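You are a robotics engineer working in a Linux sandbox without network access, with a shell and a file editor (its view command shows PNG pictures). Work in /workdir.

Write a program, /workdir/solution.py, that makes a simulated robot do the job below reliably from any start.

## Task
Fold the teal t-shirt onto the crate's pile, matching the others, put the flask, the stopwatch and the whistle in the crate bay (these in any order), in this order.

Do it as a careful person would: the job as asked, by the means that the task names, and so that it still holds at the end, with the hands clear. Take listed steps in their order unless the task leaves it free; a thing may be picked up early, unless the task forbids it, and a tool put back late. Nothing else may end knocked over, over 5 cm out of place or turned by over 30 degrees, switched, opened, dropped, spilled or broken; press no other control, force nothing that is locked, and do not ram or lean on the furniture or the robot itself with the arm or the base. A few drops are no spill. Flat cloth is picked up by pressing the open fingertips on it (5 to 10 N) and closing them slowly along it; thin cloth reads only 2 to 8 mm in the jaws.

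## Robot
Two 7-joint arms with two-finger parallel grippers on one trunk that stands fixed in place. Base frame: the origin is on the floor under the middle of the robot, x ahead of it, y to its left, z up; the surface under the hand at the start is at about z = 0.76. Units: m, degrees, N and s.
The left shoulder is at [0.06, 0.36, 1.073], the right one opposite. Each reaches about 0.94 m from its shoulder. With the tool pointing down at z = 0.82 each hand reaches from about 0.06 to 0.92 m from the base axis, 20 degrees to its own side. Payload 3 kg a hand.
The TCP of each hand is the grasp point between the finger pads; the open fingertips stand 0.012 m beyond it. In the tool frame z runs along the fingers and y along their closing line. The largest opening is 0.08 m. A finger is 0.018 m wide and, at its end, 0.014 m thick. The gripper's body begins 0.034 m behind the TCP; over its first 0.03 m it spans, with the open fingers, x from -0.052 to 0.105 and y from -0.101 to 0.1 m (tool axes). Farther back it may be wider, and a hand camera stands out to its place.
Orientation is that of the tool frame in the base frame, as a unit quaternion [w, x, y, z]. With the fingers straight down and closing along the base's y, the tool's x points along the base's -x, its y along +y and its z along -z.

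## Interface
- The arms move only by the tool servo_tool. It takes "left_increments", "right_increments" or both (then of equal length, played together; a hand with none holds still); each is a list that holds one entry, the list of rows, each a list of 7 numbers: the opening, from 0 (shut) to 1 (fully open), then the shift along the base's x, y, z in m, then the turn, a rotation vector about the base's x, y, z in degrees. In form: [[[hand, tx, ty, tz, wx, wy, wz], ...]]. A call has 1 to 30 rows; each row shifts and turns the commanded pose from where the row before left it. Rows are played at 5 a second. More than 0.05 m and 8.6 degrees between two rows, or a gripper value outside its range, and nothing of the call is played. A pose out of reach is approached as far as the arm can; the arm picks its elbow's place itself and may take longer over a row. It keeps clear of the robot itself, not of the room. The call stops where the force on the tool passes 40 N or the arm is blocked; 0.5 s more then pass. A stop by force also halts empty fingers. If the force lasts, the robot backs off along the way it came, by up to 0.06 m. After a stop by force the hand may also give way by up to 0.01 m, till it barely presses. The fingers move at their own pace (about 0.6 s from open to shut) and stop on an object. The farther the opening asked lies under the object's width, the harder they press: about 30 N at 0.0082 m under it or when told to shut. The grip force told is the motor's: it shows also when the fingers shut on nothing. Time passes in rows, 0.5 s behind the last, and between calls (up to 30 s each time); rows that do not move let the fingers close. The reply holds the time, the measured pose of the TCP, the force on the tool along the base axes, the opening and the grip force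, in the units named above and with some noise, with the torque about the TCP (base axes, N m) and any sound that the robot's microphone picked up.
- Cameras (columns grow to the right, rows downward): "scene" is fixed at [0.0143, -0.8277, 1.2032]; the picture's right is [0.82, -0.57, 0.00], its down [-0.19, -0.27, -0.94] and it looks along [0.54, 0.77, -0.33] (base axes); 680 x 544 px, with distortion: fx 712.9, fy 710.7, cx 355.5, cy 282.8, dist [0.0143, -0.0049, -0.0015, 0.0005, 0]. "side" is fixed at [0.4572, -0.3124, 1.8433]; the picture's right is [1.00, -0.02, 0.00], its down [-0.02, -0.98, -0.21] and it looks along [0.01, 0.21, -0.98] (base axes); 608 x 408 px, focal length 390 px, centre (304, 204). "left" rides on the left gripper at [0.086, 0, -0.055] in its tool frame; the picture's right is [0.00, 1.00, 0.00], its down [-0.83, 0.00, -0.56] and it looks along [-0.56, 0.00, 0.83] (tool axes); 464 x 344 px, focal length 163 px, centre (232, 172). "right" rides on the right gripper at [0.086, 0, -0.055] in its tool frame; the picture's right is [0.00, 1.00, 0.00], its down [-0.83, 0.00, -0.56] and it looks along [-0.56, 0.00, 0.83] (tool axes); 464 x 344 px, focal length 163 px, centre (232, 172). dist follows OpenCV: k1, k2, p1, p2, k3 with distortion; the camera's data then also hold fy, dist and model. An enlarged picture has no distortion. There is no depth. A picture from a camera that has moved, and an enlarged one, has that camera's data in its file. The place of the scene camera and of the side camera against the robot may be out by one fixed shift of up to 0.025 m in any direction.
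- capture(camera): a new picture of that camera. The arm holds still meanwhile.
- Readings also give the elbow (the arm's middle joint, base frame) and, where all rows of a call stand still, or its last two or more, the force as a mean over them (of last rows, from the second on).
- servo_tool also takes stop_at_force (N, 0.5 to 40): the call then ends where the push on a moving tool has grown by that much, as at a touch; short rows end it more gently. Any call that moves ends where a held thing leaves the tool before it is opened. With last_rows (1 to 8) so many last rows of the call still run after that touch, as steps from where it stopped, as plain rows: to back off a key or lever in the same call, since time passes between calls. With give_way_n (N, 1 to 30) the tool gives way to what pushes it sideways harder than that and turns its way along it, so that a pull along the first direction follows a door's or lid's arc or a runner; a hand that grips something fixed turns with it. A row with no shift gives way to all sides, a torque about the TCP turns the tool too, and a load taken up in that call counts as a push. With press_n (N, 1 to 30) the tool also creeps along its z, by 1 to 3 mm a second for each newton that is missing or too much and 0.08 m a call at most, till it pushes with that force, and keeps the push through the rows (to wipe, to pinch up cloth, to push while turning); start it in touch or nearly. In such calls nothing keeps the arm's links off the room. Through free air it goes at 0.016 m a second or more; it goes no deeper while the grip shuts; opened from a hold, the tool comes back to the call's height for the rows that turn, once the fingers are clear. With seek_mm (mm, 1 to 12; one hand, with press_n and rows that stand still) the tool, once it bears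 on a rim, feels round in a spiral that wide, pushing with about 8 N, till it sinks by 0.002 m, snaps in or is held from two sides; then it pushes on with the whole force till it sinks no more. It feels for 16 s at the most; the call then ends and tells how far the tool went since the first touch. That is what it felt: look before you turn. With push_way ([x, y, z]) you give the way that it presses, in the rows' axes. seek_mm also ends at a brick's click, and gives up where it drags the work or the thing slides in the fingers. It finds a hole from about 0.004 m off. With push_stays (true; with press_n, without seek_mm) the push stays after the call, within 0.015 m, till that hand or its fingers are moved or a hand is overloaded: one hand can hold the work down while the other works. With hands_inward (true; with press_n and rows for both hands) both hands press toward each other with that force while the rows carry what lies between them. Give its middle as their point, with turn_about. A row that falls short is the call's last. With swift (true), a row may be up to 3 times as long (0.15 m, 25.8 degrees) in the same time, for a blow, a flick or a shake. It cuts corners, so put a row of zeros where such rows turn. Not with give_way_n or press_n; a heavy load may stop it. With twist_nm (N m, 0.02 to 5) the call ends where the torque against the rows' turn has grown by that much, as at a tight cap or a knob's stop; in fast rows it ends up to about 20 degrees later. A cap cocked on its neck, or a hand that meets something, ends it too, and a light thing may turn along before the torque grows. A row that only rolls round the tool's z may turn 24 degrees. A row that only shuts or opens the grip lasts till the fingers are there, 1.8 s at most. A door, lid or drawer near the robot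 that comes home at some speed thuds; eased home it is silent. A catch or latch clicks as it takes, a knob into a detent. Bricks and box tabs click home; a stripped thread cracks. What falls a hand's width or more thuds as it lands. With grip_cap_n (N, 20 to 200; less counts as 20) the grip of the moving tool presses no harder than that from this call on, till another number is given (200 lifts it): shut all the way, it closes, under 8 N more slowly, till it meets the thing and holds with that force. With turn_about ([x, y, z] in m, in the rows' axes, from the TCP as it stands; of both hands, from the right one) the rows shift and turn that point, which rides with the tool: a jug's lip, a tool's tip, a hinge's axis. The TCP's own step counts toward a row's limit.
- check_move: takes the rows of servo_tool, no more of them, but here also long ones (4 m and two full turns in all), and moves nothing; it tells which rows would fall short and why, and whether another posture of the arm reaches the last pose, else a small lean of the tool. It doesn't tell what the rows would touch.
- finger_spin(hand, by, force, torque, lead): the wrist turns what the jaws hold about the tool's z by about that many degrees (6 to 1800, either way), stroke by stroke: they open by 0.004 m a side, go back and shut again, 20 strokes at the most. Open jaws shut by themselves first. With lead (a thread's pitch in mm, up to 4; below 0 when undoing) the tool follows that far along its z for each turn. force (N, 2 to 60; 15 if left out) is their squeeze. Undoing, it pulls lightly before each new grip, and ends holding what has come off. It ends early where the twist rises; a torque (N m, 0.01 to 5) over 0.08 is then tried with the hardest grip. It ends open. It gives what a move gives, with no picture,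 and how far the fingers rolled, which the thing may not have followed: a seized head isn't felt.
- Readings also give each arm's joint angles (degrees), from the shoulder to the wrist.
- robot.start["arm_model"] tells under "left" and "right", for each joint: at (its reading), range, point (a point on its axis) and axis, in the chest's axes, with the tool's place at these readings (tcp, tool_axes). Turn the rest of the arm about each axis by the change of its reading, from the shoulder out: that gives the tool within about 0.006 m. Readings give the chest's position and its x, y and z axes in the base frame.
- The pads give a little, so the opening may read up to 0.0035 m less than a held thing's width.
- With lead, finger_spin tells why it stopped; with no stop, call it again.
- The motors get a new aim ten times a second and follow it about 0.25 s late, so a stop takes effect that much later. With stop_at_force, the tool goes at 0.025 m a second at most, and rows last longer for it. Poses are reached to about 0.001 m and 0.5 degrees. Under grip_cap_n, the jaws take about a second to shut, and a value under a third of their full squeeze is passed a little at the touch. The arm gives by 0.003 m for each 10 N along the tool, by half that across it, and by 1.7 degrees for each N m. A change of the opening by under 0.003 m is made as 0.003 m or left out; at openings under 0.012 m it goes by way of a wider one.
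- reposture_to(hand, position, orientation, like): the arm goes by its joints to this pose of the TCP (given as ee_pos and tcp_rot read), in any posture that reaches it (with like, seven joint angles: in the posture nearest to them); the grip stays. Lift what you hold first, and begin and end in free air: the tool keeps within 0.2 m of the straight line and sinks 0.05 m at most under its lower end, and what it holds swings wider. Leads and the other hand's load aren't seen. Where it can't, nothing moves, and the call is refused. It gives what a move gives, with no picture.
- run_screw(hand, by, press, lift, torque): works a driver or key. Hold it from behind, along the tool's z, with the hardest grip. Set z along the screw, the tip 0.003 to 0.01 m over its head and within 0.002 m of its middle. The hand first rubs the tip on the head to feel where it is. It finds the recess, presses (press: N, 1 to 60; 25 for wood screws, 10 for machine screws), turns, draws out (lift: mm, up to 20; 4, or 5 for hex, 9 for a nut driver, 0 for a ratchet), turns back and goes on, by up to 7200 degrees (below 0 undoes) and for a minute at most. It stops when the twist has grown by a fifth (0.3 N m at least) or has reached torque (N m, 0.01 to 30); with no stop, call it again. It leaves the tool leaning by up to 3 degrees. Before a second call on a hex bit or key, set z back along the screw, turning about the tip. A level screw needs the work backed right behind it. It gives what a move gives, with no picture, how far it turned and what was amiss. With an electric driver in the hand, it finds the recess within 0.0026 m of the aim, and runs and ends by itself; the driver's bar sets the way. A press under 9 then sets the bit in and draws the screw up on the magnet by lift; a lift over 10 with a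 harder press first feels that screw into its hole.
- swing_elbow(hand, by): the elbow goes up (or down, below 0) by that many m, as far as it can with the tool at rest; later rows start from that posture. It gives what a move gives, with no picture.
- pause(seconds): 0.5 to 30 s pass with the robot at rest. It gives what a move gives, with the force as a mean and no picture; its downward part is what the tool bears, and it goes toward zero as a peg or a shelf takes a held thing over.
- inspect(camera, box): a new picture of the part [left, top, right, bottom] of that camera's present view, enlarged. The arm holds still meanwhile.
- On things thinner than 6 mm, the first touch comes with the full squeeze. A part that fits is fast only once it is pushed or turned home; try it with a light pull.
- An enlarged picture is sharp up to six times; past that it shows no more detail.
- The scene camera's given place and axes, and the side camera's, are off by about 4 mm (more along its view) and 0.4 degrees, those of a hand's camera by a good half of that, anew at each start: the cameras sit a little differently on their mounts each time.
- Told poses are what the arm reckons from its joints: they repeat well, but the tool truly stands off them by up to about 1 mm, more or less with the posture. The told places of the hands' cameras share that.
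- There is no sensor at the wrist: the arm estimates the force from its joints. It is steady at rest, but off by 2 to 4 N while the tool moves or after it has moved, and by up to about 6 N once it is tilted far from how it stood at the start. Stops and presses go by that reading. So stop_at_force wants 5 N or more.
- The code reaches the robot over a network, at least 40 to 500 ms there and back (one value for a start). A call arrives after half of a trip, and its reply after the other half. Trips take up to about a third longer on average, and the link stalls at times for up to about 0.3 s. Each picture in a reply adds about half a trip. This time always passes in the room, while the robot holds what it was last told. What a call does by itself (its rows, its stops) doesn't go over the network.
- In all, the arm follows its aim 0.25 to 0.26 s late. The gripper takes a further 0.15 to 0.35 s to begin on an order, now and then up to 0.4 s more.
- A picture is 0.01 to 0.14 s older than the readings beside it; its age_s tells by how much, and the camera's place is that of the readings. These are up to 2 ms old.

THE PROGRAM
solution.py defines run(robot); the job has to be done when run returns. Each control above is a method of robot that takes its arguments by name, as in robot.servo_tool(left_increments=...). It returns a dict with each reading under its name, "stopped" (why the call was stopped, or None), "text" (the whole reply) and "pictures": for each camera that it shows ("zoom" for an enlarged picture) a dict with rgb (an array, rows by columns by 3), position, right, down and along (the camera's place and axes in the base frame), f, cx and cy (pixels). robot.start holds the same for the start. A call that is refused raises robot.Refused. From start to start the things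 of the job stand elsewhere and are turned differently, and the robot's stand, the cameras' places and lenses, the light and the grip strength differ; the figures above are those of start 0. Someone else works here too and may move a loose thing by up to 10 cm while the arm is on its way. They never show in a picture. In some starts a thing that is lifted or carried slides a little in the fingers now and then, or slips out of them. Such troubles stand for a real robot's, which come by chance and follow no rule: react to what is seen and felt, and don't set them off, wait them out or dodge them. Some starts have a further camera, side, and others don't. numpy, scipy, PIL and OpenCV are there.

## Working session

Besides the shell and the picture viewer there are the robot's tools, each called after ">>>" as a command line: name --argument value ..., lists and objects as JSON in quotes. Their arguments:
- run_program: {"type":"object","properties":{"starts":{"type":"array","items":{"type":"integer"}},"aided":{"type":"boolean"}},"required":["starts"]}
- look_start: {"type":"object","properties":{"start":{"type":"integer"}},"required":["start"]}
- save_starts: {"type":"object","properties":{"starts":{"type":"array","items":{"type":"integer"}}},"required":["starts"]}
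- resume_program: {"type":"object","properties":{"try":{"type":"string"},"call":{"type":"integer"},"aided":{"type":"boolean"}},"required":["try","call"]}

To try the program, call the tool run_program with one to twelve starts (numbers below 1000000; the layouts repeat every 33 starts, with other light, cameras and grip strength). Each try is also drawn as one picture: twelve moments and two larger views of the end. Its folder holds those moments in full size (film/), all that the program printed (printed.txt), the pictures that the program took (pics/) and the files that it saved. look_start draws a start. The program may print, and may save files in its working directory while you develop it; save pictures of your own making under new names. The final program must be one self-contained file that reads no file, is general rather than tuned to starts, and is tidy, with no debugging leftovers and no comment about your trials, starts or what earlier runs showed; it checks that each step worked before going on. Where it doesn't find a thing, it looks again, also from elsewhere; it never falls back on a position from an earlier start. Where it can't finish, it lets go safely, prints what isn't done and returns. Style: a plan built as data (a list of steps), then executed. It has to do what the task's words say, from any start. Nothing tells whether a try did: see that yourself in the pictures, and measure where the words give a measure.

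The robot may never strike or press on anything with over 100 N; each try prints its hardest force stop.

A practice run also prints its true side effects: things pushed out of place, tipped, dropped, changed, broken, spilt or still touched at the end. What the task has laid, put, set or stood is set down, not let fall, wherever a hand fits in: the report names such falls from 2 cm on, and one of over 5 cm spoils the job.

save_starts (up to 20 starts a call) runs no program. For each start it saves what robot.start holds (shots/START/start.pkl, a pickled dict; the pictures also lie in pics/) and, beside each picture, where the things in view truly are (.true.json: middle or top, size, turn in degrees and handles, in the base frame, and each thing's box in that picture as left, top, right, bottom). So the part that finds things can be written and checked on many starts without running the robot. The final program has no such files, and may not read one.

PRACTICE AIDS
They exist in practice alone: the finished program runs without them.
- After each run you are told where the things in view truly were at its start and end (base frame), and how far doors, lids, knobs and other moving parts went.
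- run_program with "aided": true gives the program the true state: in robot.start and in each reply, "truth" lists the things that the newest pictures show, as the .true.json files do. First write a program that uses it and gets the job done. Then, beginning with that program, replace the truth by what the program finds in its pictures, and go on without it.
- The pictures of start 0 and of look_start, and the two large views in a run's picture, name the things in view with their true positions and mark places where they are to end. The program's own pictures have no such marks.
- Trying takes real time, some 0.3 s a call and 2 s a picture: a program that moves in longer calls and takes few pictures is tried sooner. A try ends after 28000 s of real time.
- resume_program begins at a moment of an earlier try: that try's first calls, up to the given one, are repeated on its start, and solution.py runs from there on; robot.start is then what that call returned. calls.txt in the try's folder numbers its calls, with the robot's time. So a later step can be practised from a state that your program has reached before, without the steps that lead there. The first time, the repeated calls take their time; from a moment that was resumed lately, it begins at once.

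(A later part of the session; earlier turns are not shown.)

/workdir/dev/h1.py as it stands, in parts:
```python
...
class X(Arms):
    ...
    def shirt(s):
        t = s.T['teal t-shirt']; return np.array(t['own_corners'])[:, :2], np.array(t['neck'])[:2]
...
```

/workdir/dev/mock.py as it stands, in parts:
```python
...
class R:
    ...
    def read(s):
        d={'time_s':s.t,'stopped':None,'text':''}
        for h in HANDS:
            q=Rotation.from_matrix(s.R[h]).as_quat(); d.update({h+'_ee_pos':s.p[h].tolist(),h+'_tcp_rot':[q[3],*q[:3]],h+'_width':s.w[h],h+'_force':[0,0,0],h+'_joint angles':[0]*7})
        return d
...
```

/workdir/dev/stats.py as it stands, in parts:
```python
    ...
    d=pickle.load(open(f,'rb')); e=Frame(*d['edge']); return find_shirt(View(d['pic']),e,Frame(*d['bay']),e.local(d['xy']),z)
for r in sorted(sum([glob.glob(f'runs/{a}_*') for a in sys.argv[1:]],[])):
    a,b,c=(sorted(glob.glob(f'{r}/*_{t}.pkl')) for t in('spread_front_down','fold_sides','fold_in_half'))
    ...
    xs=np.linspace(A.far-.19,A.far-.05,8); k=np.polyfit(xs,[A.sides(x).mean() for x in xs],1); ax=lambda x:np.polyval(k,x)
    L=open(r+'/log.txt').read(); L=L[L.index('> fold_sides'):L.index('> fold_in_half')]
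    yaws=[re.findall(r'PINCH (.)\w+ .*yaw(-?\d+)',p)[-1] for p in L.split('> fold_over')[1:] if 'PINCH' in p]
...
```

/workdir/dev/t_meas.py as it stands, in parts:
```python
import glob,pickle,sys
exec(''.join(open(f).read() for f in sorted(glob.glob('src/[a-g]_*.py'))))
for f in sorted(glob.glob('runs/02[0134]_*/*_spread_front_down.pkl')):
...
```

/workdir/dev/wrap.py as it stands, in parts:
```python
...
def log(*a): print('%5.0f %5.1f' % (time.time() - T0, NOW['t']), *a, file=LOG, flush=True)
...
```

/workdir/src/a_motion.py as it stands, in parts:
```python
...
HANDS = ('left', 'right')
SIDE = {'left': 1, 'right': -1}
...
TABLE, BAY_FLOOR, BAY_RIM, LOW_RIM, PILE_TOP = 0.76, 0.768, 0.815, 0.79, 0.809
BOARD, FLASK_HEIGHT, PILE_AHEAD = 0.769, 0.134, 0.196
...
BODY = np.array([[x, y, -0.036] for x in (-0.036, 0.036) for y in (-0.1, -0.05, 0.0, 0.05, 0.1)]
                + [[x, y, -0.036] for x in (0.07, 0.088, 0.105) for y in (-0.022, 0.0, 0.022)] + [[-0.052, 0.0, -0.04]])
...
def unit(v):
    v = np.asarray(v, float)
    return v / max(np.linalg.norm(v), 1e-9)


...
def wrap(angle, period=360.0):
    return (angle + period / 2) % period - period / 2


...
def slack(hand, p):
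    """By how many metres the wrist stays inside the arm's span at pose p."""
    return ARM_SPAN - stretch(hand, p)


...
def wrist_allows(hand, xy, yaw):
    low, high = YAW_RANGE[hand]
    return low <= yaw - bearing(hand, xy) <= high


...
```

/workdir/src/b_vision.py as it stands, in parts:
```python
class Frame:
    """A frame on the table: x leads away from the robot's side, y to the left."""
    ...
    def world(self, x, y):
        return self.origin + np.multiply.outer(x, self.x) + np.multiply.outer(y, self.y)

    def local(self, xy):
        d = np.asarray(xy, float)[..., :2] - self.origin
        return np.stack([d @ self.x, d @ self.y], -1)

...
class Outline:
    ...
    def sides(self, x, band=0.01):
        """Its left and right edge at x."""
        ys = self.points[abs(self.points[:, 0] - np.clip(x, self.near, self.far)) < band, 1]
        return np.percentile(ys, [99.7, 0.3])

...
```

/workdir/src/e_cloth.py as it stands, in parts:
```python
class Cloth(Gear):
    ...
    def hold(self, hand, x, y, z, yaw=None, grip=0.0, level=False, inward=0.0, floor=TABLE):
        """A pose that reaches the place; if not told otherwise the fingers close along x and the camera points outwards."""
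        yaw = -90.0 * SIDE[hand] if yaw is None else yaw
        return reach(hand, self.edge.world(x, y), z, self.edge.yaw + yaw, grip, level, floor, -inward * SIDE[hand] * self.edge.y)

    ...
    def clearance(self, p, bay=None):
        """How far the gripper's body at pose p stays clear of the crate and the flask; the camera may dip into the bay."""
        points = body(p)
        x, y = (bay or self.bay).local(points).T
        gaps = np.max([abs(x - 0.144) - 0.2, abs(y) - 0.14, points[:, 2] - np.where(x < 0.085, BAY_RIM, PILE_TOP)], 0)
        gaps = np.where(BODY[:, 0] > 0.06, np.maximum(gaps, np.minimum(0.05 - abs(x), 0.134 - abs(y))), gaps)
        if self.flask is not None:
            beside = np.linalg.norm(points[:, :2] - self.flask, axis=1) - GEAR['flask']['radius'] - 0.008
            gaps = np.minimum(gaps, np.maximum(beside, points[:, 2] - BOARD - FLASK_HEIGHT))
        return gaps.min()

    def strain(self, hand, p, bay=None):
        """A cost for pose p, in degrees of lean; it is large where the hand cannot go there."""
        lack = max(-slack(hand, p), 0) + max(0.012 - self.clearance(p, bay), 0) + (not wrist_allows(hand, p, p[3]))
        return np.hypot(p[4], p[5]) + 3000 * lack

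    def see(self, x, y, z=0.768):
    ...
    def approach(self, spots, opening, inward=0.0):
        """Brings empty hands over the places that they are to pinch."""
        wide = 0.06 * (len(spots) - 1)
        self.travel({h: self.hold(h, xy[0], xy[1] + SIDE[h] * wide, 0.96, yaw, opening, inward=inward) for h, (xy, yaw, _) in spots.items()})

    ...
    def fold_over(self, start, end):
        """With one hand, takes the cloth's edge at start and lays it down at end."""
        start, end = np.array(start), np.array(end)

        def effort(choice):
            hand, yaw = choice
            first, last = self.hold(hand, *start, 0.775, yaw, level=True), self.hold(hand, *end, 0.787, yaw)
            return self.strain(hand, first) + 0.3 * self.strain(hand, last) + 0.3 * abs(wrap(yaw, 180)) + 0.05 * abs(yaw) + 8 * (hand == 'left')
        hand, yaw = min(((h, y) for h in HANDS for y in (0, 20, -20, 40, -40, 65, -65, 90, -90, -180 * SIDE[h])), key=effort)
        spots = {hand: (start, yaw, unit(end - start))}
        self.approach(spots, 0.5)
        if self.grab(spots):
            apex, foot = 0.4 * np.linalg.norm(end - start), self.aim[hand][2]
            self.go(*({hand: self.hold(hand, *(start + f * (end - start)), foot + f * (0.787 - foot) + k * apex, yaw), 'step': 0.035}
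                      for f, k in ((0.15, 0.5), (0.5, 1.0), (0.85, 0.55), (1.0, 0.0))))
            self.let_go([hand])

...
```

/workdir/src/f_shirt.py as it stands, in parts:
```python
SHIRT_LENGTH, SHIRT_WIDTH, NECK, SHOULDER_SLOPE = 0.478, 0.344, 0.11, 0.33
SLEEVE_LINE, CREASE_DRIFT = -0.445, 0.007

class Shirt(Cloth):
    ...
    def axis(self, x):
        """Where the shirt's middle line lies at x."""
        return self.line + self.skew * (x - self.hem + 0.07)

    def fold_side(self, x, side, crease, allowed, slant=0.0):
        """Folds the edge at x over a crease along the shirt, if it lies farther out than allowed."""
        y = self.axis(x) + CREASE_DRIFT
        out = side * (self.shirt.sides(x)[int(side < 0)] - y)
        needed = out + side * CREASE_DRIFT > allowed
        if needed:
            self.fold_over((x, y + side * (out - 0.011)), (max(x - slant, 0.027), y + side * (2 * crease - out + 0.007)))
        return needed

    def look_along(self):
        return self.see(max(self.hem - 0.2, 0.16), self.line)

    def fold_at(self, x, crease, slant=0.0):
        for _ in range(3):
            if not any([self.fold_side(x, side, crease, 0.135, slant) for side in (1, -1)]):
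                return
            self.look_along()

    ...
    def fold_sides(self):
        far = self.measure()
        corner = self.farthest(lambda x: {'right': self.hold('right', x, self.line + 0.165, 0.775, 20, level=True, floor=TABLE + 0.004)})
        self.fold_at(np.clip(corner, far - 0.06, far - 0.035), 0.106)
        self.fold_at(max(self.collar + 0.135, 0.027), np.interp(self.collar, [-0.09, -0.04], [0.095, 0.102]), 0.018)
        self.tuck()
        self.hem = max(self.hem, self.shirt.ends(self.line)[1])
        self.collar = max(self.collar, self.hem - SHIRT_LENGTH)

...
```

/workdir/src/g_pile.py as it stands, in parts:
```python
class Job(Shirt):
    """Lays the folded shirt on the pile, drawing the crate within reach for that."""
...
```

```bash
cd /workdir && python3 - <<'E'
import re
p='src/e_cloth.py'; s=open(p).read()
old=s[s.index("        x, y = (bay or self.bay).local(points).T"):s.index("        gaps = np.where(BODY")]
new='''        x, y = (bay or self.bay).local(points).T
        boxes = ((0.0145, 0.0705, 0.14, BAY_RIM), (0.144, 0.2, 0.14, LOW_RIM), (PILE_AHEAD, 0.125, 0.115, PILE_TOP))
        gaps = np.min([np.max([abs(x - middle) - long, abs(y) - wide, points[:, 2] - top], 0) for middle, long, wide, top in boxes], 0)
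'''
s=s.replace(old,new)
s=s.replace('''        lack = max(-slack(hand, p), 0) + max(0.012 - self.clearance(p, bay), 0) + (not wrist_allows(hand, p, p[3]))
        return np.hypot(p[4], p[5]) + 3000 * lack
''','''        gap = self.clearance(p, bay)
        lack = max(-slack(hand, p), 0) + max(0.012 - gap, 0) + 0.03 * (gap < 0.002) + (not wrist_allows(hand, p, p[3]))
        return np.hypot(p[4], p[5]) + 3000 * lack
''')
old=s[s.index("        start, end = np.array(start), np.array(end)\n"):s.index("        self.approach(spots, 0.5)\n")]
new='''        way = unit(np.subtract(end, start))

        def effort(choice):
            hand, yaw, inset = choice
            first, last = self.hold(hand, *(start + inset * way), 0.775, yaw, level=True), self.hold(hand, *(end - inset * way), 0.787, yaw)
            return self.strain(hand, first) + 0.3 * self.strain(hand, last) + 0.3 * abs(wrap(yaw, 180)) + 0.05 * abs(yaw) + 8 * (hand == 'left') + 900 * inset
        insets = [inset for inset in (0.0, 0.012, 0.024, 0.036) if inset < 0.18 * np.linalg.norm(np.subtract(end, start))]
        choices = [(h, yaw, inset) for h in HANDS for yaw in (0, 20, -20, 40, -40, 65, -65, 90, -90, -180 * SIDE[h]) for inset in insets]
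        hand, yaw, inset = min(choices, key=effort)
        start, end = start + inset * way, end - inset * way
        spots = {hand: (start, yaw, way)}
'''
s=s.replace(old,new)
open(p,'w').write(s)

p='src/f_shirt.py'; s=open(p).read()
old=s[s.index("    def fold_side(self"):s.index("    def look_along")]
new='''    def fold_side(self, x, side, crease, allowed, slant=0.0, drift=0.0):
        """Folds the edge at x over a crease along the shirt, if it lies farther out than allowed; a narrow flap would spring back."""
        y = self.axis(x)
        out = side * (self.shirt.sides(x)[int(side < 0)] - y)
        if out > allowed:
            inner = min(2 * (crease + side * drift) - out + 0.007, FLAP_EDGE)
            self.fold_over((x, y + side * (out - 0.011)), (max(x - slant, 0.027), y + side * inner))
        return out > allowed

'''
s=s.replace(old,new)
s=s.replace('''    def fold_at(self, x, crease, slant=0.0):
        for _ in range(3):
            if not any([self.fold_side(x, side, crease, 0.135, slant) for side in (1, -1)]):''','''    def fold_at(self, x, crease, **how):
        for _ in range(3):
            if not any([self.fold_side(x, side, crease, 0.135, **how) for side in (1, -1)]):''')
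s=s.replace("[0.095, 0.102]), 0.018)","[0.095, 0.102]), slant=0.018, drift=0.007)")
s=s.replace("SLEEVE_LINE, CREASE_DRIFT = -0.445, 0.007","SLEEVE_LINE, FLAP_EDGE = -0.445, 0.05")
open(p,'w').write(s)
E
cat > dev/t_fold.py <<'E'
import glob,pickle,sys,re,time
exec(''.join(open(f).read() for f in sorted(glob.glob('src/[a-g]_*.py'))))
class R:
    start={h+k:v for h in HANDS for k,v in(('_ee_pos',[.5,0,1.1]),)}
for r in sorted(sum([glob.glob(f'runs/{a}_*') for a in sys.argv[1:]],[])):
    a=sorted(glob.glob(f'{r}/*_spread_front_down.pkl'))
    if not a: continue
    d=pickle.load(open(a[-1],'rb')); j=Job.__new__(Job); j.edge,j.bay=Frame(*d['edge']),Frame(*d['bay']); j.flask=j.edge.world(.055,.085)
    L=open(r+'/log.txt').read()
    if '> fold_sides' not in L: continue
    L=L[L.index('> fold_sides'):]; out=[]
    j.approach=lambda spots,o:None
    def grab(spots):
        (h,(xy,yaw,_)),=spots.items(); p=j.hold(h,*xy,.775,yaw,level=True)
        out.append('%s%d in%.0f gap%.0f ln%.0f'%(h[0],yaw,1000*np.linalg.norm(xy-S),1000*min(j.clearance(p),.099),np.hypot(p[4],p[5])))
    j.grab=grab; t=time.time()
    for m in re.findall(r'> fold_over (.*)',L):
        v=[float(x) for x in re.findall(r'-?\d\.\d+',m.replace('float64',''))]
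        S=np.array(v[:2])
        if v[1]>v[3]: j.fold_over(v[:2],v[2:4])
    print(r[5:],'|'.join(out),'%.1fs'%(time.time()-t))
E
python3 dev/t_fold.py 023 024 025
```

```text
023_start40 r0 in0 gap18 ln0|r40 in0 gap16 ln0 0.2s
023_start48 r0 in0 gap16 ln8|r0 in0 gap19 ln0 0.2s
023_start53 r0 in0 gap55 ln0|r90 in0 gap27 ln0 0.3s
023_start57 l0 in0 gap18 ln12|r20 in0 gap25 ln0 0.2s
023_start78 l0 in0 gap97 ln0|l0 in0 gap93 ln0 0.2s
024_start111 l0 in0 gap87 ln0|l0 in0 gap33 ln0 0.3s
024_start66 r20 in0 gap15 ln18|r20 in0 gap25 ln0 0.2s
024_start73 r0 in0 gap14 ln0|r40 in0 gap14 ln0 0.2s
024_start81 r0 in0 gap13 ln12|r20 in0 gap29 ln0 0.2s
024_start86 r0 in0 gap31 ln0|r40 in0 gap14 ln0 0.2s
024_start90 l0 in0 gap19 ln14|r20 in0 gap28 ln0 0.3s
025_start43 r20 in0 gap11 ln20|r0 in0 gap49 ln0 0.2s
025_start44 r0 in0 gap55 ln0|r0 in0 gap24 ln0 0.1s
025_start47 r0 in0 gap65 ln0|r65 in0 gap9 ln0 0.2s
025_start56 r20 in0 gap20 ln20|r65 in36 gap15 ln0 0.2s
025_start60 r0 in0 gap21 ln0|l-90 in0 gap8 ln0|r0 in0 gap36 ln0 0.3s
025_start63 r20 in0 gap32 ln22|r40 in0 gap21 ln0|r180 in0 gap51 ln40 0.4s
```

```bash
cd /workdir && grep -il "left the\|slip\|leaves\|is gone\|no longer" runs/*/log.txt runs/*/printed.txt 2>/dev/null | tr '\n' ' '; echo; grep -h STOPPED runs/0[12]*/log.txt | sed 's/.*STOPPED//' | sed 's/row [0-9]*/row N/' | cut -c1-110 | sort | uniq -c | sort -rn | head -12; cat src/c_room.py
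```

```text
runs/013_start29/log.txt runs/014_start29/log.txt runs/015_start10/log.txt runs/015_start29/log.txt runs/020_start19/log.txt runs/021_start39/log.txt runs/021_start45/log.txt runs/023_start40/log.txt runs/023_start48/log.txt runs/024_start111/log.txt runs/024_start73/log.txt runs/024_start86/log.txt runs/025_start47/log.txt 
      5  stopped in row N (left hand): the held thing left the tool; the commanded pose is now the measured one {'left
      4  stopped in row N (right hand): the force on the tool passed its limit at 40 N (the readings are from after th
      3  stopped in row N (left hand): the force on the tool passed its limit at 40 N (the readings are from after the
      2  short of the goal {'left': [], 'right': [0.056]} ['right hand out of reach, approached as far as the arm can:
      1  stopped in row N (right hand): the held thing left the tool; the commanded pose is now the measured one {'lef
      1  stopped in row N (right hand): the force on the tool passed its limit at 54 N (the readings are from after th
      1  stopped in row N (right hand): the force on the tool passed its limit at 45 N (the readings are from after th
      1  stopped in row N (left hand): the force on the tool passed its limit at 63 N (the readings are from after the
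      1  short of the goal {'left': [np.float64(0.072), np.float64(0.016), np.float64(0.0), np.float64(0.005), np.floa
      1  short of the goal {'left': [np.float64(0.023), np.float64(0.023), np.float64(0.0)], 'right': [np.float64(0.04
      1  short of the goal {'left': [], 'right': [0.086, 0.089]} ['right hand out of reach, approached as far as the a
      1  short of the goal {'left': [], 'right': [0.079]} ['right hand out of reach, approached as far as the arm can:


class Room(Arms):
    """Looks round, and keeps what it has found."""

    def __init__(self, robot):
        super().__init__(robot)
        self.bay = self.edge = None

    def go(self, *legs, **options):
        return self.follow(legs, **options)

    def untwist(self, hand):
        """Brings the elbow back over the line from shoulder to wrist; the hand must be in free air."""
        joints, p = self.reading[hand + '_joint angles'], self.aim[hand]
        if abs(joints[2]) < 18 or p[2] < 0.95:
            return
        side, way = (1 if hand == 'right' else -1), bearing(hand, p)
        like = [side * way, joints[1], 0.0, joints[3], 0.0, joints[5], float(np.clip(side * (way - p[3]), -200, 200))]
        try:
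            self.reading = self.robot.reposture_to(hand=hand, position=list(self.reading[hand + '_ee_pos']), orientation=list(self.reading[hand + '_tcp_rot']), like=[float(a) for a in like])
        except self.robot.Refused:
            pass

    def rest(self, hand, busy=0.0):
        """A pose out of the way of the other hand, which works at y = busy."""
        out = np.clip(0.5 + SIDE[hand] * busy, 0.48, 0.78)
        return pose([0.55 - 0.3 * out, SIDE[hand] * out], 1.15, 0.0, grip=self.aim[hand][6])

    def travel(self, goals, clear=0.97):
        """Takes empty hands to their goals over everything on the table; a hand without a goal makes room."""
        goals = {h: goals[h] if h in goals else self.rest(h, round(goals[other(h)][1], 1)) for h in HANDS}
        goals = {h: p for h, p in goals.items() if abs(p - self.aim[h]).max() > 0.002}
        far = [h for h, p in goals.items() if np.linalg.norm(p[:2] - self.aim[h][:2]) > 0.12 or abs(p[3] - self.aim[h][3]) > 30]
        legs = [{h: self.at(h, z=clear) for h in far if self.aim[h][2] < clear - 0.01},
                {h: np.array([*p[:2], max(p[2], clear) if h in far else p[2], *p[3:]]) for h, p in goals.items()},
                {h: goals[h] for h in far if goals[h][2] < clear}]
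        stopped = self.go(*filter(None, legs)) if goals else None
        for h in goals:
            self.untwist(h)
        return stopped

    def best_hand(self, *places, measure=ease):
        """The hand that works most easily at all these places."""
        def comfort(hand):
            return min(0.06, *(measure(hand, pose(xy, 0.88, 0.0)) for xy in places)) - 0.01 * np.linalg.norm(places[-1] - SHOULDER[hand][:2])
        return max(HANDS, key=comfort)

    def picture(self, hand):
        return View(self.robot.capture(camera=hand)['pictures'][hand], self.edge)

    def close_up(self, hand, view, xy, z, radius):
        """An enlarged picture round a place that the hand's last view shows."""
        corners = view.pixel(xy + radius * direction(np.arange(0, 360, 45)).T, z)
        size = np.array(view.rgb.shape[1::-1])
        low, high = np.clip(corners.min(0), 0, size), np.clip(corners.max(0), 0, size)
        if (high - low).min() < 30:
            return view
        return View(self.robot.inspect(camera=hand, box=[int(v) for v in (*low, *high)])['pictures']['zoom'], self.edge, view.wood)

    def look(self, xy, hand=None, z=1.2):
        """A view from above of the place xy."""
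        hand = hand or self.best_hand(xy)
        yaw = 0.5 * bearing(hand, xy)
        for tilt in (16, 12, 22, 8, 28, 4, 0, -5, -10, -15, -20, -28):
            p = pose(xy + (0.009 * tilt - 0.077) * direction(yaw), z, yaw, -tilt * direction(yaw), 1.0)
            if ease(hand, p) > 0.01:
                break
        self.travel({hand: p})
        return self.picture(hand)

    def survey(self):
        """Finds the crate and the table's edge."""
        for turn, x in ((0, 0.42), (45, 0.42), (-45, 0.42), (0, 0.55)):
            self.travel({h: pose([x, y], 1.3, turn, grip=1.0) for h, y in zip(HANDS, (0.33, -0.33))})
            leads = [find_crate(self.picture(h), np.array([0.65, y]), 0.66) for h, y in zip(HANDS, (0.33, -0.33))]
            for lead, _ in sorted(filter(None, leads), key=lambda fit: -fit[1]):
                for z in (1.14, 1.22):
                    view = self.look(lead.world(0.03, -0.03), z=z)
                    fit = find_crate(view, lead.world(PILE_AHEAD, 0), 0.3, lead)
                    self.edge = find_table_edge(view, fit[0]) if fit and fit[1] > 0.11 else None
                    if self.edge:
                        self.bay = fit[0]
                        return
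        raise Trouble('the crate was not found')

    def find_bay(self):
        """Measures the crate's place anew."""
        for z, x in ((1.14, 0.03), (1.22, 0.1), (1.1, -0.03)):
            view = self.look(self.bay.world(x, 0), z=z)
            fit = find_crate(view, self.bay.world(PILE_AHEAD, 0), 0.3, self.bay)
            if fit and fit[1] > 0.09:
                if np.linalg.norm(fit[0].origin - self.bay.origin) > 0.006 or abs(wrap(fit[0].yaw - self.bay.yaw)) > 1.5:
                    self.bay = fit[0]
                return
        self.survey()
```

```bash
cd /workdir && for f in $(grep -l "held thing left" runs/*/log.txt); do echo "== $f"; n=$(grep -n "STOPPED.*held thing left" $f | head -1 | cut -d: -f1); head -$n $f | grep " > " | tail -1 | cut -c1-80; sed -n "$((n-3)),$((n+6))p" $f | cut -c1-230 | grep -v STOPPED; done; grep -n -i "slip\|slid" runs/02[3-5]*/log.txt | cut -c1-150 | head
```

```text
== runs/013_start29/log.txt
 1785 147.0 > take_sleeves
 2020 181.4 PINCH left w0.0065 z0.7749 lean[0. 0.] yaw-90
 2020 181.4 = take_sleeves True
 2084 184.9     24 stopped in row 13 (left hand): the held thing left the tool; the commanded pose is now the measured one l [0.324, 0.04, 1.08] w0.0000 f[-1.2, -1.9, -1.1] j3 5 r [0.324, -0.411, 1.081] w0.0039 f[1.9, -0.5, -1.0] 
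 2084 184.9 > bring_back
 2116 188.2     12  l [0.399, 0.46, 1.15] w0.0000 f[-0.6, -1.1, -0.5] j3 -16
 2160 192.4     16  r [0.451, -0.285, 0.83] w0.0039 f[1.7, 0.5, -0.5] j3 -6
 2185 194.7     6  l [0.401, 0.46, 1.22] w0.0561 f[-1.3, -0.6, -2.2] j3 -14 r [0.451, -0.286, 0.9] w0.0559 f[0.5, -1.4, 0.8] j3 -7
 2199 198.2     13  l [0.4, 0.46, 1.15] w0.0561 f[0.0, -1.8, -0.7] j3 -15 r [0.506, -0.171, 1.2] w0.0801 f[2.1, -0.8, -0.4] j3 7
 2201 198.2 SEEN x [0.078, 0.386] y [-0.445, -0.653] sides [[-550, -645], [-470, -655], [-461, -651], [-443, -637], [-453, -609]] print 0 
== runs/014_start29/log.txt
  562  61.8 > bring_back
  562  61.8     24  l [0.64, 0.036, 0.821] w0.0010 f[-0.8, -2.5, 2.2] j3 1 r [0.636, -0.414, 0.821] w0.0041 f[-0.4, -0.2, -1.5] j3 8
  562  61.8 > bring_back
  608  64.2     13 stopped in row 7 (left hand): the held thing left the tool; the commanded pose is now the measured one l [0.53, 0.231, 0.973] w0.0000 f[-0.7, -0.9, -1.5] j3 -10
  659  67.7     12  r [0.446, -0.287, 0.83] w0.0039 f[-0.3, -0.4, -0.3] j3 14
  703  70.8     6  l [0.53, 0.231, 1.043] w0.0561 f[0.5, -2.2, -0.6] j3 -9 r [0.448, -0.287, 0.9] w0.0559 f[-0.4, -2.4, -1.4] j3 16
  709  74.5     13  l [0.4, 0.46, 1.15] w0.0561 f[0.3, -2.1, -1.5] j3 -15 r [0.504, -0.174, 1.2] w0.0799 f[1.4, 1.9, -2.1] j3 28
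  713  74.5 untwist right [-7.8, -4.4, 28.3, 101.6, 4.0, 98.1, 8.0] -> [21.8, -3.8, -0.2, 101.6, 2.4, 98.1, 9.2] dur 2.0 None
  715  74.5 SEEN x [0.158, 0.501] y [-0.267, -0.587] sides [[-387, -551], [-307, -581], [-261, -587], [-325, -545], [-443, -537]] print 63 [0.359, -0.544]
  715  74.5 = spread_front_up False
== runs/015_start10/log.txt
  970  96.2 > folding_place
  970  96.2 > folding_place
  970  96.2 = folding_place (-0.39, 0.365)
 1056 103.1     27 stopped in row 27 (left hand): the held thing left the tool; the commanded pose is now the measured one l [0.705, -0.011, 0.825] w0.0000 f[-0.8, 0.8, -0.1] j3 2 r [0.705, -0.325, 0.827] w0.0032 f[-1.5, -0.5, 1.8
 1056 103.1 > bring_back
 1094 106.9     14  l [0.4, 0.459, 1.151] w0.0000 f[0.5, 0.4, -0.8] j3 -13
 1131 110.2     12  r [0.704, -0.324, 0.83] w0.0032 f[-1.5, -0.6, 1.0] j3 0
 1162 112.5     6  l [0.401, 0.46, 1.219] w0.0318 f[-0.7, 0.8, -0.3] j3 -12 r [0.704, -0.323, 0.899] w0.0322 f[-2.8, -0.3, 0.3] j3 1
 1162 112.5 > folding_place
 1163 112.5 = folding_place (-0.39, 0.365)
== runs/015_start29/log.txt
 1472 180.3 > fold_in_half
 1591 199.7     11  l [0.38, -0.112, 0.775] w0.0073 f[-1.2, -0.9, 7.8] j3 5 r [0.342, -0.283, 0.777] w0.0032 f[-0.2, 0.2, 6.3] j3 -8
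 1591 199.7 PINCH left w0.0073 z0.7751 lean[ -0. -12.] yaw-90 right w0.0032 z0.7772 lean[ 0. 26.] yaw90
 1613 201.3     22 stopped in row 4 (left hand): the held thing left the tool; the commanded pose is now the measured one l [0.327, -0.11, 0.817] w0.0000 f[0.2, -2.1, -0.8] j3 5 r [0.32, -0.282, 0.819] w0.0032 f[0.1, 0.9, -1.3] j3
 1630 205.2     6  l [0.327, -0.11, 0.887] w0.0320 f[-1.2, -1.9, 0.1] j3 3 r [0.321, -0.282, 0.889] w0.0325 f[0.6, -1.3, -1.5] j3 -10
 1638 209.9     15  l [0.4, 0.459, 1.149] w0.0320 f[-0.7, -1.5, -2.1] j3 -20 r [0.673, -0.196, 1.2] w0.0801 f[0.9, 0.6, -1.0] j3 -1
 1641 209.9 untwist left [8.5, -40.0, -19.6, 141.7, -12.7, 77.0, -3.9] -> [-17.8, -37.5, 1.2, 142.1, 0.8, 75.5, -17.1] dur 1.9 None
 1645 209.9 SEEN x [0.125, 0.519] y [-0.361, -0.571] sides [[-371, -561], [-365, -569], [-361, -571], [-361, -567], [-373, -561]] print 0 
== runs/020_start19/log.txt
   16   6.1 > take_sleeves True
== runs/021_start39/log.txt
   16   6.7 > take_sleeves True
== runs/021_start45/log.txt
   16   6.6 > take_sleeves True
== runs/023_start40/log.txt
   13   6.2 > take_sleeves True
== runs/023_start48/log.txt
 2280 360.9 > pick flask left [0.495, 0.121] None
 2287 365.4     6  l [0.5, 0.121, 0.877] w0.0780 f[0.5, -1.1, 1.7] j3 8
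 2290 367.4     4  l [0.501, 0.121, 0.877] w0.0476 f[0.8, 0.5, 1.6] j3 8
 2293 369.1     4 stopped in row 4 (left hand): the held thing left the tool; the commanded pose is now the measured one l [0.501, 0.121, 0.967] w0.0125 f[1.7, -1.6, 1.0] j3 8
 2293 369.1 picked None
 2295 371.0     4  l [0.501, 0.121, 0.968] w0.0200 f[1.5, -1.6, 0.9] j3 8
 2297 372.4     4  l [0.5, 0.121, 1.027] w0.0200 f[0.4, -1.3, 0.9] j3 8
 2297 372.4 > find_bay
 2300 374.2     5  l [0.704, 0.154, 1.14] w0.0800 f[0.2, -0.3, 1.1] j3 3
 2302 374.2 bay [0.644, 0.158] -0.03
== runs/024_start111/log.txt
   20   8.7 > spread_front_up True
== runs/024_start73/log.txt
   12   6.2 > take_sleeves True
== runs/024_start86/log.txt
 2783 343.7 > set_down stopwatch right [0.304, 0.073, 0.783, 37.495, 0.0, 0.0, 0
 2783 343.7 > set_down stopwatch right [0.304, 0.073, 0.783, 37.495, 0.0, 0.0, 0.0]
 2788 345.8     7  r [0.433, 0.028, 0.95] w0.0506 f[0.7, 1.9, -2.0] j3 44
 2792 347.6     6 stopped in row 6 (right hand): the held thing left the tool; the commanded pose is now the measured one r [0.433, 0.028, 0.843] w0.0405 f[2.9, 1.2, -0.3] j3 36
 2794 349.9     4  r [0.433, 0.028, 0.843] w0.0490 f[3.1, 1.0, -0.5] j3 36
 2797 351.6     5  r [0.432, 0.029, 0.98] w0.0490 f[-1.3, 2.2, -1.2] j3 46
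 2797 351.6 > find_bay
 2802 354.9     13  l [0.526, 0.04, 1.139] w0.0800 f[0.2, 0.1, -2.9] j3 40 r [0.4, -0.502, 1.15] w0.0490 f[0.8, 2.6, -2.4] j3 -2
 2805 354.9 untwist left [-2.0, 14.3, 39.9, 91.5, -3.8, 92.8, 20.2] -> [31.3, 11.7, 2.0, 90.8, 3.5, 93.3, 14.8] dur 1.9 None
 2806 354.9 bay [0.433, 0.061] 0.0
== runs/025_start47/log.txt
   12   5.9 > take_sleeves True
runs/023_start48/log.txt:123: 1795 261.1 > slide_crate
runs/023_start48/log.txt:159: 2220 334.8 > slide_crate
runs/023_start57/log.txt:129: 2294 320.4 > slide_crate
runs/023_start57/log.txt:161: 2859 404.7 > slide_crate
runs/023_start78/log.txt:133: 1841 283.6 > slide_crate
runs/023_start78/log.txt:167: 2376 362.4 > slide_crate
runs/024_start111/log.txt:121: 2171 241.5 > slide_crate
runs/024_start111/log.txt:156: 2823 337.7 > slide_crate
runs/024_start66/log.txt:111: 1943 216.3 > slide_crate
runs/024_start66/log.txt:144: 2479 285.9 > slide_cratesed: invalid option -- '3'
Usage: sed [OPTION]... {script-only-if-no-other-script} [input-file]...

  -n, --quiet, --silent
                 suppress automatic printing of pattern space
      --debug
                 annotate program execution
  -e script, --expression=script
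                 add the script to the commands to be executed
  -f script-file, --file=script-file
                 add the contents of script-file to the commands to be executed
  --follow-symlinks
                 follow symlinks when processing in place
  -i[SUFFIX], --in-place[=SUFFIX]
                 edit files in place (makes backup if SUFFIX supplied)
  -l N, --line-length=N
                 specify the desired line-wrap length for the 'l' command
  --posix
                 disable all GNU extensions.
  -E, -r, --regexp-extended
                 use extended regular expressions in the script
                 (for portability use POSIX -E).
  -s, --separate
                 consider files as separate rather than as a single,
                 continuous long stream.
      --sandbox
                 operate in sandbox mode (disable e/r/w commands).
  -u, --unbuffered
                 load minimal amounts of data from the input files and flush
                 the output buffers more often
  -z, --null-data
                 separate lines by NUL characters
      --help     display this help and exit
      --version  output version information and exit

If no -e, --expression, -f, or --file option is given, then the first
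non-option argument is taken as the sed script to interpret.  All
remaining arguments are names of input files; if no input files are
specified, then the standard input is read.

GNU sed home page: <https://www.gnu.org/software/sed/>.
General help using GNU software: <https://www.gnu.org/gethelp/>.
sed: invalid option -- '3'
Usage: sed [OPTION]... {script-only-if-no-other-script} [input-file]...

  -n, --quiet, --silent
                 suppress automatic printing of pattern space
      --debug
                 annotate program execution
  -e script, --expression=script
                 add the script to the commands to be executed
  -f script-file, --file=script-file
                 add the contents of script-file to the commands to be executed
  --follow-symlinks
                 follow symlinks when processing in place
  -i[SUFFIX], --in-place[=SUFFIX]
                 edit files in place (makes backup if SUFFIX supplied)
  -l N, --line-length=N
                 specify the desired line-wrap length for the 'l' command
  --posix
                 disable all GNU extensions.
  -E, -r, --regexp-extended
                 use extended regular expressions in the script
                 (for portability use POSIX -E).
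  -s, --separate
                 consider files as separate rather than as a single,
                 continuous long stream.
      --sandbox
                 operate in sandbox mode (disable e/r/w commands).
  -u, --unbuffered
                 load minimal amounts of data from the input files and flush
                 the output buffers more often
  -z, --null-data
                 separate lines by NUL characters
      --help     display this help and exit
      --version  output version information and exit

If no -e, --expression, -f, or --file option is given, then the first
non-option argument is taken as the sed script to interpret.  All
remaining arguments are names of input files; if no input files are
specified, then the standard input is read.

GNU sed home page: <https://www.gnu.org/software/sed/>.
General help using GNU software: <https://www.gnu.org/gethelp/>.
sed: invalid option -- '3'
Usage: sed [OPTION]... {script-only-if-no-other-script} [input-file]...

  -n, --quiet, --silent
                 suppress automatic printing of pattern space
      --debug
                 annotate program execution
  -e script, --expression=script
                 add the script to the commands to be executed
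  -f script-file, --file=script-file
                 add the contents of script-file to the commands to be executed
  --follow-symlinks
                 follow symlinks when processing in place
  -i[SUFFIX], --in-place[=SUFFIX]
                 edit files in place (makes backup if SUFFIX supplied)
  -l N, --line-length=N
                 specify the desired line-wrap length for the 'l' command
  --posix
                 disable all GNU extensions.
  -E, -r, --regexp-extended
                 use extended regular expressions in the script
                 (for portability use POSIX -E).
  -s, --separate
                 consider files as separate rather than as a single,
                 continuous long stream.
      --sandbox
                 operate in sandbox mode (disable e/r/w commands).
  -u, --unbuffered
                 load minimal amounts of data from the input files and flush
                 the output buffers more often
  -z, --null-data
                 separate lines by NUL characters
      --help     display this help and exit
      --version  output version information and exit

If no -e, --expression, -f, or --file option is given, then the first
non-option argument is taken as the sed script to interpret.  All
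remaining arguments are names of input files; if no input files are
specified, then the standard input is read.

GNU sed home page: <https://www.gnu.org/software/sed/>.
General help using GNU software: <https://www.gnu.org/gethelp/>.
sed: invalid option -- '3'
Usage: sed [OPTION]... {script-only-if-no-other-script} [input-file]...

  -n, --quiet, --silent
                 suppress automatic printing of pattern space
      --debug
                 annotate program execution
  -e script, --expression=script
                 add the script to the commands to be executed
  -f script-file, --file=script-file
                 add the contents of script-file to the commands to be executed
  --follow-symlinks
                 follow symlinks when processing in place
  -i[SUFFIX], --in-place[=SUFFIX]
                 edit files in place (makes backup if SUFFIX supplied)
  -l N, --line-length=N
                 specify the desired line-wrap length for the 'l' command
  --posix
                 disable all GNU extensions.
  -E, -r, --regexp-extended
                 use extended regular expressions in the script
                 (for portability use POSIX -E).
  -s, --separate
                 consider files as separate rather than as a single,
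                 continuous long stream.
      --sandbox
                 operate in sandbox mode (disable e/r/w commands).
  -u, --unbuffered
                 load minimal amounts of data from the input files and flush
                 the output buffers more often
  -z, --null-data
                 separate lines by NUL characters
      --help     display this help and exit
      --version  output version information and exit

If no -e, --expression, -f, or --file option is given, then the first
non-option argument is taken as the sed script to interpret.  All
remaining arguments are names of input files; if no input files are
specified, then the standard input is read.

GNU sed home page: <https://www.gnu.org/software/sed/>.
General help using GNU software: <https://www.gnu.org/gethelp/>.
sed: invalid option -- '3'
Usage: sed [OPTION]... {script-only-if-no-other-script} [input-file]...

  -n, --quiet, --silent
                 suppress automatic printing of pattern space
      --debug
                 annotate program execution
  -e script, --expression=script
                 add the script to the commands to be executed
  -f script-file, --file=script-file
                 add the contents of script-file to the commands to be executed
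  --follow-symlinks
                 follow symlinks when processing in place
  -i[SUFFIX], --in-place[=SUFFIX]
                 edit files in place (makes backup if SUFFIX supplied)
  -l N, --line-length=N
                 specify the desired line-wrap length for the 'l' command
  --posix
                 disable all GNU extensions.
  -E, -r, --regexp-extended
                 use extended regular expressions in the script
                 (for portability use POSIX -E).
  -s, --separate
                 consider files as separate rather than as a single,
                 continuous long stream.
      --sandbox
                 operate in sandbox mode (disable e/r/w commands).
  -u, --unbuffered
                 load minimal amounts of data from the input files and flush
                 the output buffers more often
  -z, --null-data
                 separate lines by NUL characters
      --help     display this help and exit
      --version  output version information and exit

If no -e, --expression, -f, or --file option is given, then the first
non-option argument is taken as the sed script to interpret.  All
remaining arguments are names of input files; if no input files are
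specified, then the standard input is read.

GNU sed home page: <https://www.gnu.org/software/sed/>.
General help using GNU software: <https://www.gnu.org/gethelp/>.
sed: invalid option -- '3'
Usage: sed [OPTION]... {script-only-if-no-other-script} [input-file]...

  -n, --quiet, --silent
                 suppress automatic printing of pattern space
      --debug
                 annotate program execution
  -e script, --expression=script
                 add the script to the commands to be executed
  -f script-file, --file=script-file
                 add the contents of script-file to the commands to be executed
  --follow-symlinks
                 follow symlinks when processing in place
  -i[SUFFIX], --in-place[=SUFFIX]
                 edit files in place (makes backup if SUFFIX supplied)
  -l N, --line-length=N
                 specify the desired line-wrap length for the 'l' command
  --posix
                 disable all GNU extensions.
  -E, -r, --regexp-extended
                 use extended regular expressions in the script
                 (for portability use POSIX -E).
  -s, --separate
                 consider files as separate rather than as a single,
                 continuous long stream.
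      --sandbox
                 operate in sandbox mode (disable e/r/w commands).
  -u, --unbuffered
                 load minimal amounts of data from the input files and flush
                 the output buffers more often
  -z, --null-data
                 separate lines by NUL characters
      --help     display this help and exit
      --version  output version information and exit

If no -e, --expression, -f, or --file option is given, then the first
non-option argument is taken as the sed script to interpret.  All
remaining arguments are names of input files; if no input files are
specified, then the standard input is read.

GNU sed home page: <https://www.gnu.org/software/sed/>.
General help using GNU software: <https://www.gnu.org/gethelp/>.
sed: invalid option -- '3'
Usage: sed [OPTION]... {script-only-if-no-other-script} [input-file]...

  -n, --quiet, --silent
                 suppress automatic printing of pattern space
      --debug
                 annotate program execution
  -e script, --expression=script
                 add the script to the commands to be executed
  -f script-file, --file=script-file
                 add the contents of script-file to the commands to be executed
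  --follow-symlinks
                 follow symlinks when processing in place
  -i[SUFFIX], --in-place[=SUFFIX]
                 edit files in place (makes backup if SUFFIX supplied)
  -l N, --line-length=N
                 specify the desired line-wrap length for the 'l' command
  --posix
                 disable all GNU extensions.
  -E, -r, --regexp-extended
                 use extended regular expressions in the script
                 (for portability use POSIX -E).
  -s, --separate
                 consider files as separate rather than as a single,
                 continuous long stream.
      --sandbox
                 operate in sandbox mode (disable e/r/w commands).
  -u, --unbuffered
                 load minimal amounts of data from the input files and flush
                 the output buffers more often
  -z, --null-data
                 separate lines by NUL characters
      --help     display this help and exit
      --version  output version information and exit

If no -e, --expression, -f, or --file option is given, then the first
non-option argument is taken as the sed script to interpret.  All
remaining arguments are names of input files; if no input files are
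specified, then the standard input is read.

GNU sed home page: <https://www.gnu.org/software/sed/>.
General help using GNU software: <https://www.gnu.org/gethelp/>.
```

```bash
cd /workdir && grep -h "held thing left" runs/020_start19/log.txt runs/021_start39/log.txt runs/021_start45/log.txt runs/023_start40/log.txt runs/024_start111/log.txt runs/024_start73/log.txt runs/025_start47/log.txt | sed 's/the commanded pose is now the measured one//' | cut -c1-220; grep -c bring_back runs/01[6-9]*/log.txt runs/02*/log.txt | grep -v ":0"; ls -d runs/01[6-9]* runs/02* | wc -l
```

```text
 3225 320.1     11 stopped in row 9 (right hand): the held thing left the tool;  l [0.656, -0.233, 0.804] w0.0101 f[-1.0, -0.7, 3.4] j3 11 r [0.644, -0.415, 0.781] w0.0104 f[0.7, 1.3, 3.5] j3 8
 3408 312.4     11 stopped in row 9 (right hand): the held thing left the tool;  l [0.494, -0.069, 0.782] w0.0090 f[1.1, 1.1, 4.9] j3 10 r [0.486, -0.229, 0.781] w0.0080 f[-1.2, 1.5, 3.8] j3 11
 3754 276.5     11 stopped in row 9 (left hand): the held thing left the tool;  l [0.491, 0.185, 0.78] w0.0096 f[1.1, -0.9, 1.2] j3 9 r [0.493, 0.025, 0.782] w0.0086 f[-0.1, 1.9, 4.3] j3 10
 4115 305.0     11 stopped in row 8 (right hand): the held thing left the tool;  l [0.49, 0.184, 0.782] w0.0151 f[-2.3, -2.1, 1.6] j3 4 r [0.492, 0.026, 0.784] w0.0154 f[-0.1, -0.2, 2.6] j3 9
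 1902 303.6     11 stopped in row 9 (left hand): the held thing left the tool;  l [0.369, -0.275, 0.778] w0.0084 f[0.3, -1.8, 4.2] j3 6 r [0.391, -0.443, 0.777] w0.0084 f[-3.4, 1.5, 1.7] j3 -4
  438  49.1     11 stopped in row 9 (left hand): the held thing left the tool;  r [0.564, 0.004, 0.776] w0.0068 f[-1.2, 1.3, 0.9] j3 10 l [0.529, 0.219, 0.778] w0.0080 f[0.2, -0.3, 2.3] j3 7
 2052 226.4     11 stopped in row 9 (right hand): the held thing left the tool;  l [0.371, -0.265, 0.777] w0.0084 f[-0.2, 0.5, 1.7] j3 6 r [0.38, -0.42, 0.778] w0.0092 f[-0.5, -0.5, 4.4] j3 -5
 1707 204.8     11 stopped in row 9 (right hand): the held thing left the tool;  l [0.489, -0.281, 0.782] w0.0106 f[-1.1, -1.3, 3.4] j3 10 r [0.489, -0.441, 0.781] w0.0092 f[0.0, 1.7, 3.2] j3 -1
37
```

```bash
cd /workdir && sed -n '/> draw_crate/,/> stow flask/p' runs/025_start43/log.txt | cut -c1-170 | grep -v untwist | head -70; cat runs/025_start43/printed.txt | tail -5
```

```text
 2122 217.8 > draw_crate
 2122 217.8 > crate_shift
 2123 217.8 = crate_shift [-0.09602779 -0.32      ]
 2123 217.8 > piece_shift
 2123 217.8 = piece_shift [-0.1029375  -0.22618238]
 2123 217.8 > push_piece [-0.105, -0.23]
 2131 223.6     14  r [0.709, -0.228, 0.861] w0.0800 f[0.9, 1.9, 0.0] j3 8
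 2144 224.9     3  r [0.707, -0.228, 0.787] w0.0800 f[0.8, 0.0, 1.3] j3 7
 2257 229.9     22  r [0.605, -0.457, 0.783] w0.0800 f[1.7, 1.7, 5.5] j3 7
 2284 231.2     3  r [0.603, -0.458, 0.877] w0.0800 f[1.6, 1.1, -0.5] j3 9
 2300 234.8     15  r [0.665, -0.396, 1.2] w0.0800 f[1.5, 1.2, 0.5] j3 7
 2301 234.8 SEEN x [0.021, 0.245] y [-0.498, -0.708] sides [[-494, -708], [-502, -708], [-504, -706], [-512, -704], [-518, -700]] flask [0.062, 0.048] print 775 [0.122, -
 2301 234.8 > piece_shift
 2301 234.8 = piece_shift [0. 0.]
 2301 234.8 > slide_crate
 2313 240.9     23  l [0.673, 0.354, 1.001] w0.0316 f[1.2, -1.4, -2.3] j3 -24 r [0.407, -0.481, 1.15] w0.0800 f[3.2, 1.2, 0.3] j3 -3
 2321 244.4     7  l [0.675, 0.354, 0.804] w0.0316 f[0.2, -0.6, -0.7] j3 0
 2326 245.9     3  l [0.675, 0.356, 0.803] w0.0060 f[-0.2, 2.8, -1.3] j3 1
 2346 251.3     24  l [0.583, 0.033, 0.803] w0.0060 f[4.5, -1.6, 0.0] j3 -5
 2355 254.6     9  l [0.581, 0.033, 0.999] w0.0324 f[0.0, -0.5, -0.4] j3 -1
 2355 254.6 > find_bay
 2369 259.8     23  l [0.406, 0.48, 1.149] w0.0324 f[-0.2, -1.0, 0.5] j3 -12 r [0.659, -0.096, 1.14] w0.0800 f[0.0, -1.3, -0.1] j3 21
 2374 259.8 bay [0.599, -0.104] 0.5
 2379 263.4     7  r [0.668, -0.392, 1.201] w0.0800 f[2.0, 0.7, 0.5] j3 -8
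 2380 263.4 SEEN x [0.021, 0.245] y [-0.499, -0.707] sides [[-495, -707], [-503, -709], [-507, -709], [-513, -705], [-519, -702]] flask [0.062, 0.048] print 730 [0.123, -
 2380 263.4 > piece_shift
 2380 263.4 = piece_shift [0. 0.]
 2380 263.4 > piece_shift
 2380 263.4 = piece_shift [0. 0.]
 2380 263.4 > lay_on_pile
 2391 268.1     17  l [0.548, -0.241, 0.961] w0.0496 f[-0.7, 0.2, 1.4] j3 17 r [0.538, -0.53, 0.959] w0.0488 f[1.0, 0.9, -0.4] j3 -12
 2402 269.7     5  l [0.548, -0.301, 0.787] w0.0496 f[1.5, 0.8, 0.6] j3 15 r [0.538, -0.469, 0.786] w0.0488 f[-0.4, 0.3, 0.8] j3 -5
 2526 274.5     11  l [0.548, -0.3, 0.785] w0.0068 f[1.1, 0.0, 9.4] j3 14 r [0.539, -0.469, 0.78] w0.0080 f[1.1, -0.5, 9.4] j3 -4
 2526 274.5 PINCH left w0.0068 z0.7849 lean[  0. -12.] yaw-90 right w0.0080 z0.7805 lean[-0. 12.] yaw90
 2578 276.7     4  l [0.549, -0.3, 0.785] w0.0492 f[0.8, 0.9, 8.2] j3 15 r [0.537, -0.47, 0.782] w0.0500 f[0.4, 0.2, 3.4] j3 -5
 2920 294.6     11  l [0.549, -0.3, 0.785] w0.0080 f[0.5, 2.4, 9.4] j3 15 r [0.538, -0.47, 0.78] w0.0080 f[0.5, 0.5, 11.0] j3 -4
 2920 294.6 PINCH left w0.0080 z0.7854 lean[  0. -12.] yaw-90 right w0.0080 z0.7804 lean[-0. 12.] yaw90
 3031 301.4     27  l [0.918, -0.013, 1.059] w0.0072 f[-0.1, 2.3, -1.7] j3 31 r [0.918, -0.181, 1.06] w0.0072 f[-1.6, 1.9, -0.2] j3 -1
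 3098 305.3     16  l [0.695, -0.015, 0.839] w0.0072 f[2.2, -0.3, 0.8] j3 22 r [0.697, -0.183, 0.839] w0.0072 f[1.4, 0.7, -0.5] j3 -1
 3209 313.2     6  l [0.694, -0.015, 0.907] w0.0316 f[-1.0, -1.1, 0.2] j3 24 r [0.695, -0.183, 0.907] w0.0320 f[1.6, -0.1, -0.3] j3 -1
 3209 313.2 > check_pile
 3218 317.6     15  l [0.406, 0.481, 1.149] w0.0316 f[0.1, -0.2, -1.2] j3 3 r [0.719, -0.112, 1.15] w0.0800 f[0.6, 0.2, -0.6] j3 -15
 3219 317.6 > return_crate
 3219 317.6 > slide_crate
 3228 322.9     23  l [0.583, 0.034, 1.0] w0.0316 f[-0.5, 2.6, 0.5] j3 15 r [0.4, -0.5, 1.15] w0.0800 f[1.0, 1.0, 1.6] j3 -30
 3236 326.9     7  l [0.583, 0.033, 0.804] w0.0316 f[-0.5, 0.6, 0.2] j3 9
 3240 328.3     3  l [0.583, 0.033, 0.803] w0.0060 f[0.2, 2.2, 0.6] j3 8
 3263 333.8     25  l [0.681, 0.354, 0.803] w0.0060 f[1.5, -1.0, -0.5] j3 13
 3269 336.4     9  l [0.683, 0.354, 1.0] w0.0320 f[0.2, -0.6, -2.7] j3 23
 3269 336.4 > find_bay
 3277 342.3     23  l [0.726, 0.218, 1.14] w0.0780 f[-0.3, 0.6, -2.6] j3 7 r [0.407, -0.478, 1.15] w0.0800 f[0.9, 0.2, -0.3] j3 6
 3278 342.3 bay [0.702, 0.217] 2.5
 3278 342.3 > stow flask
```

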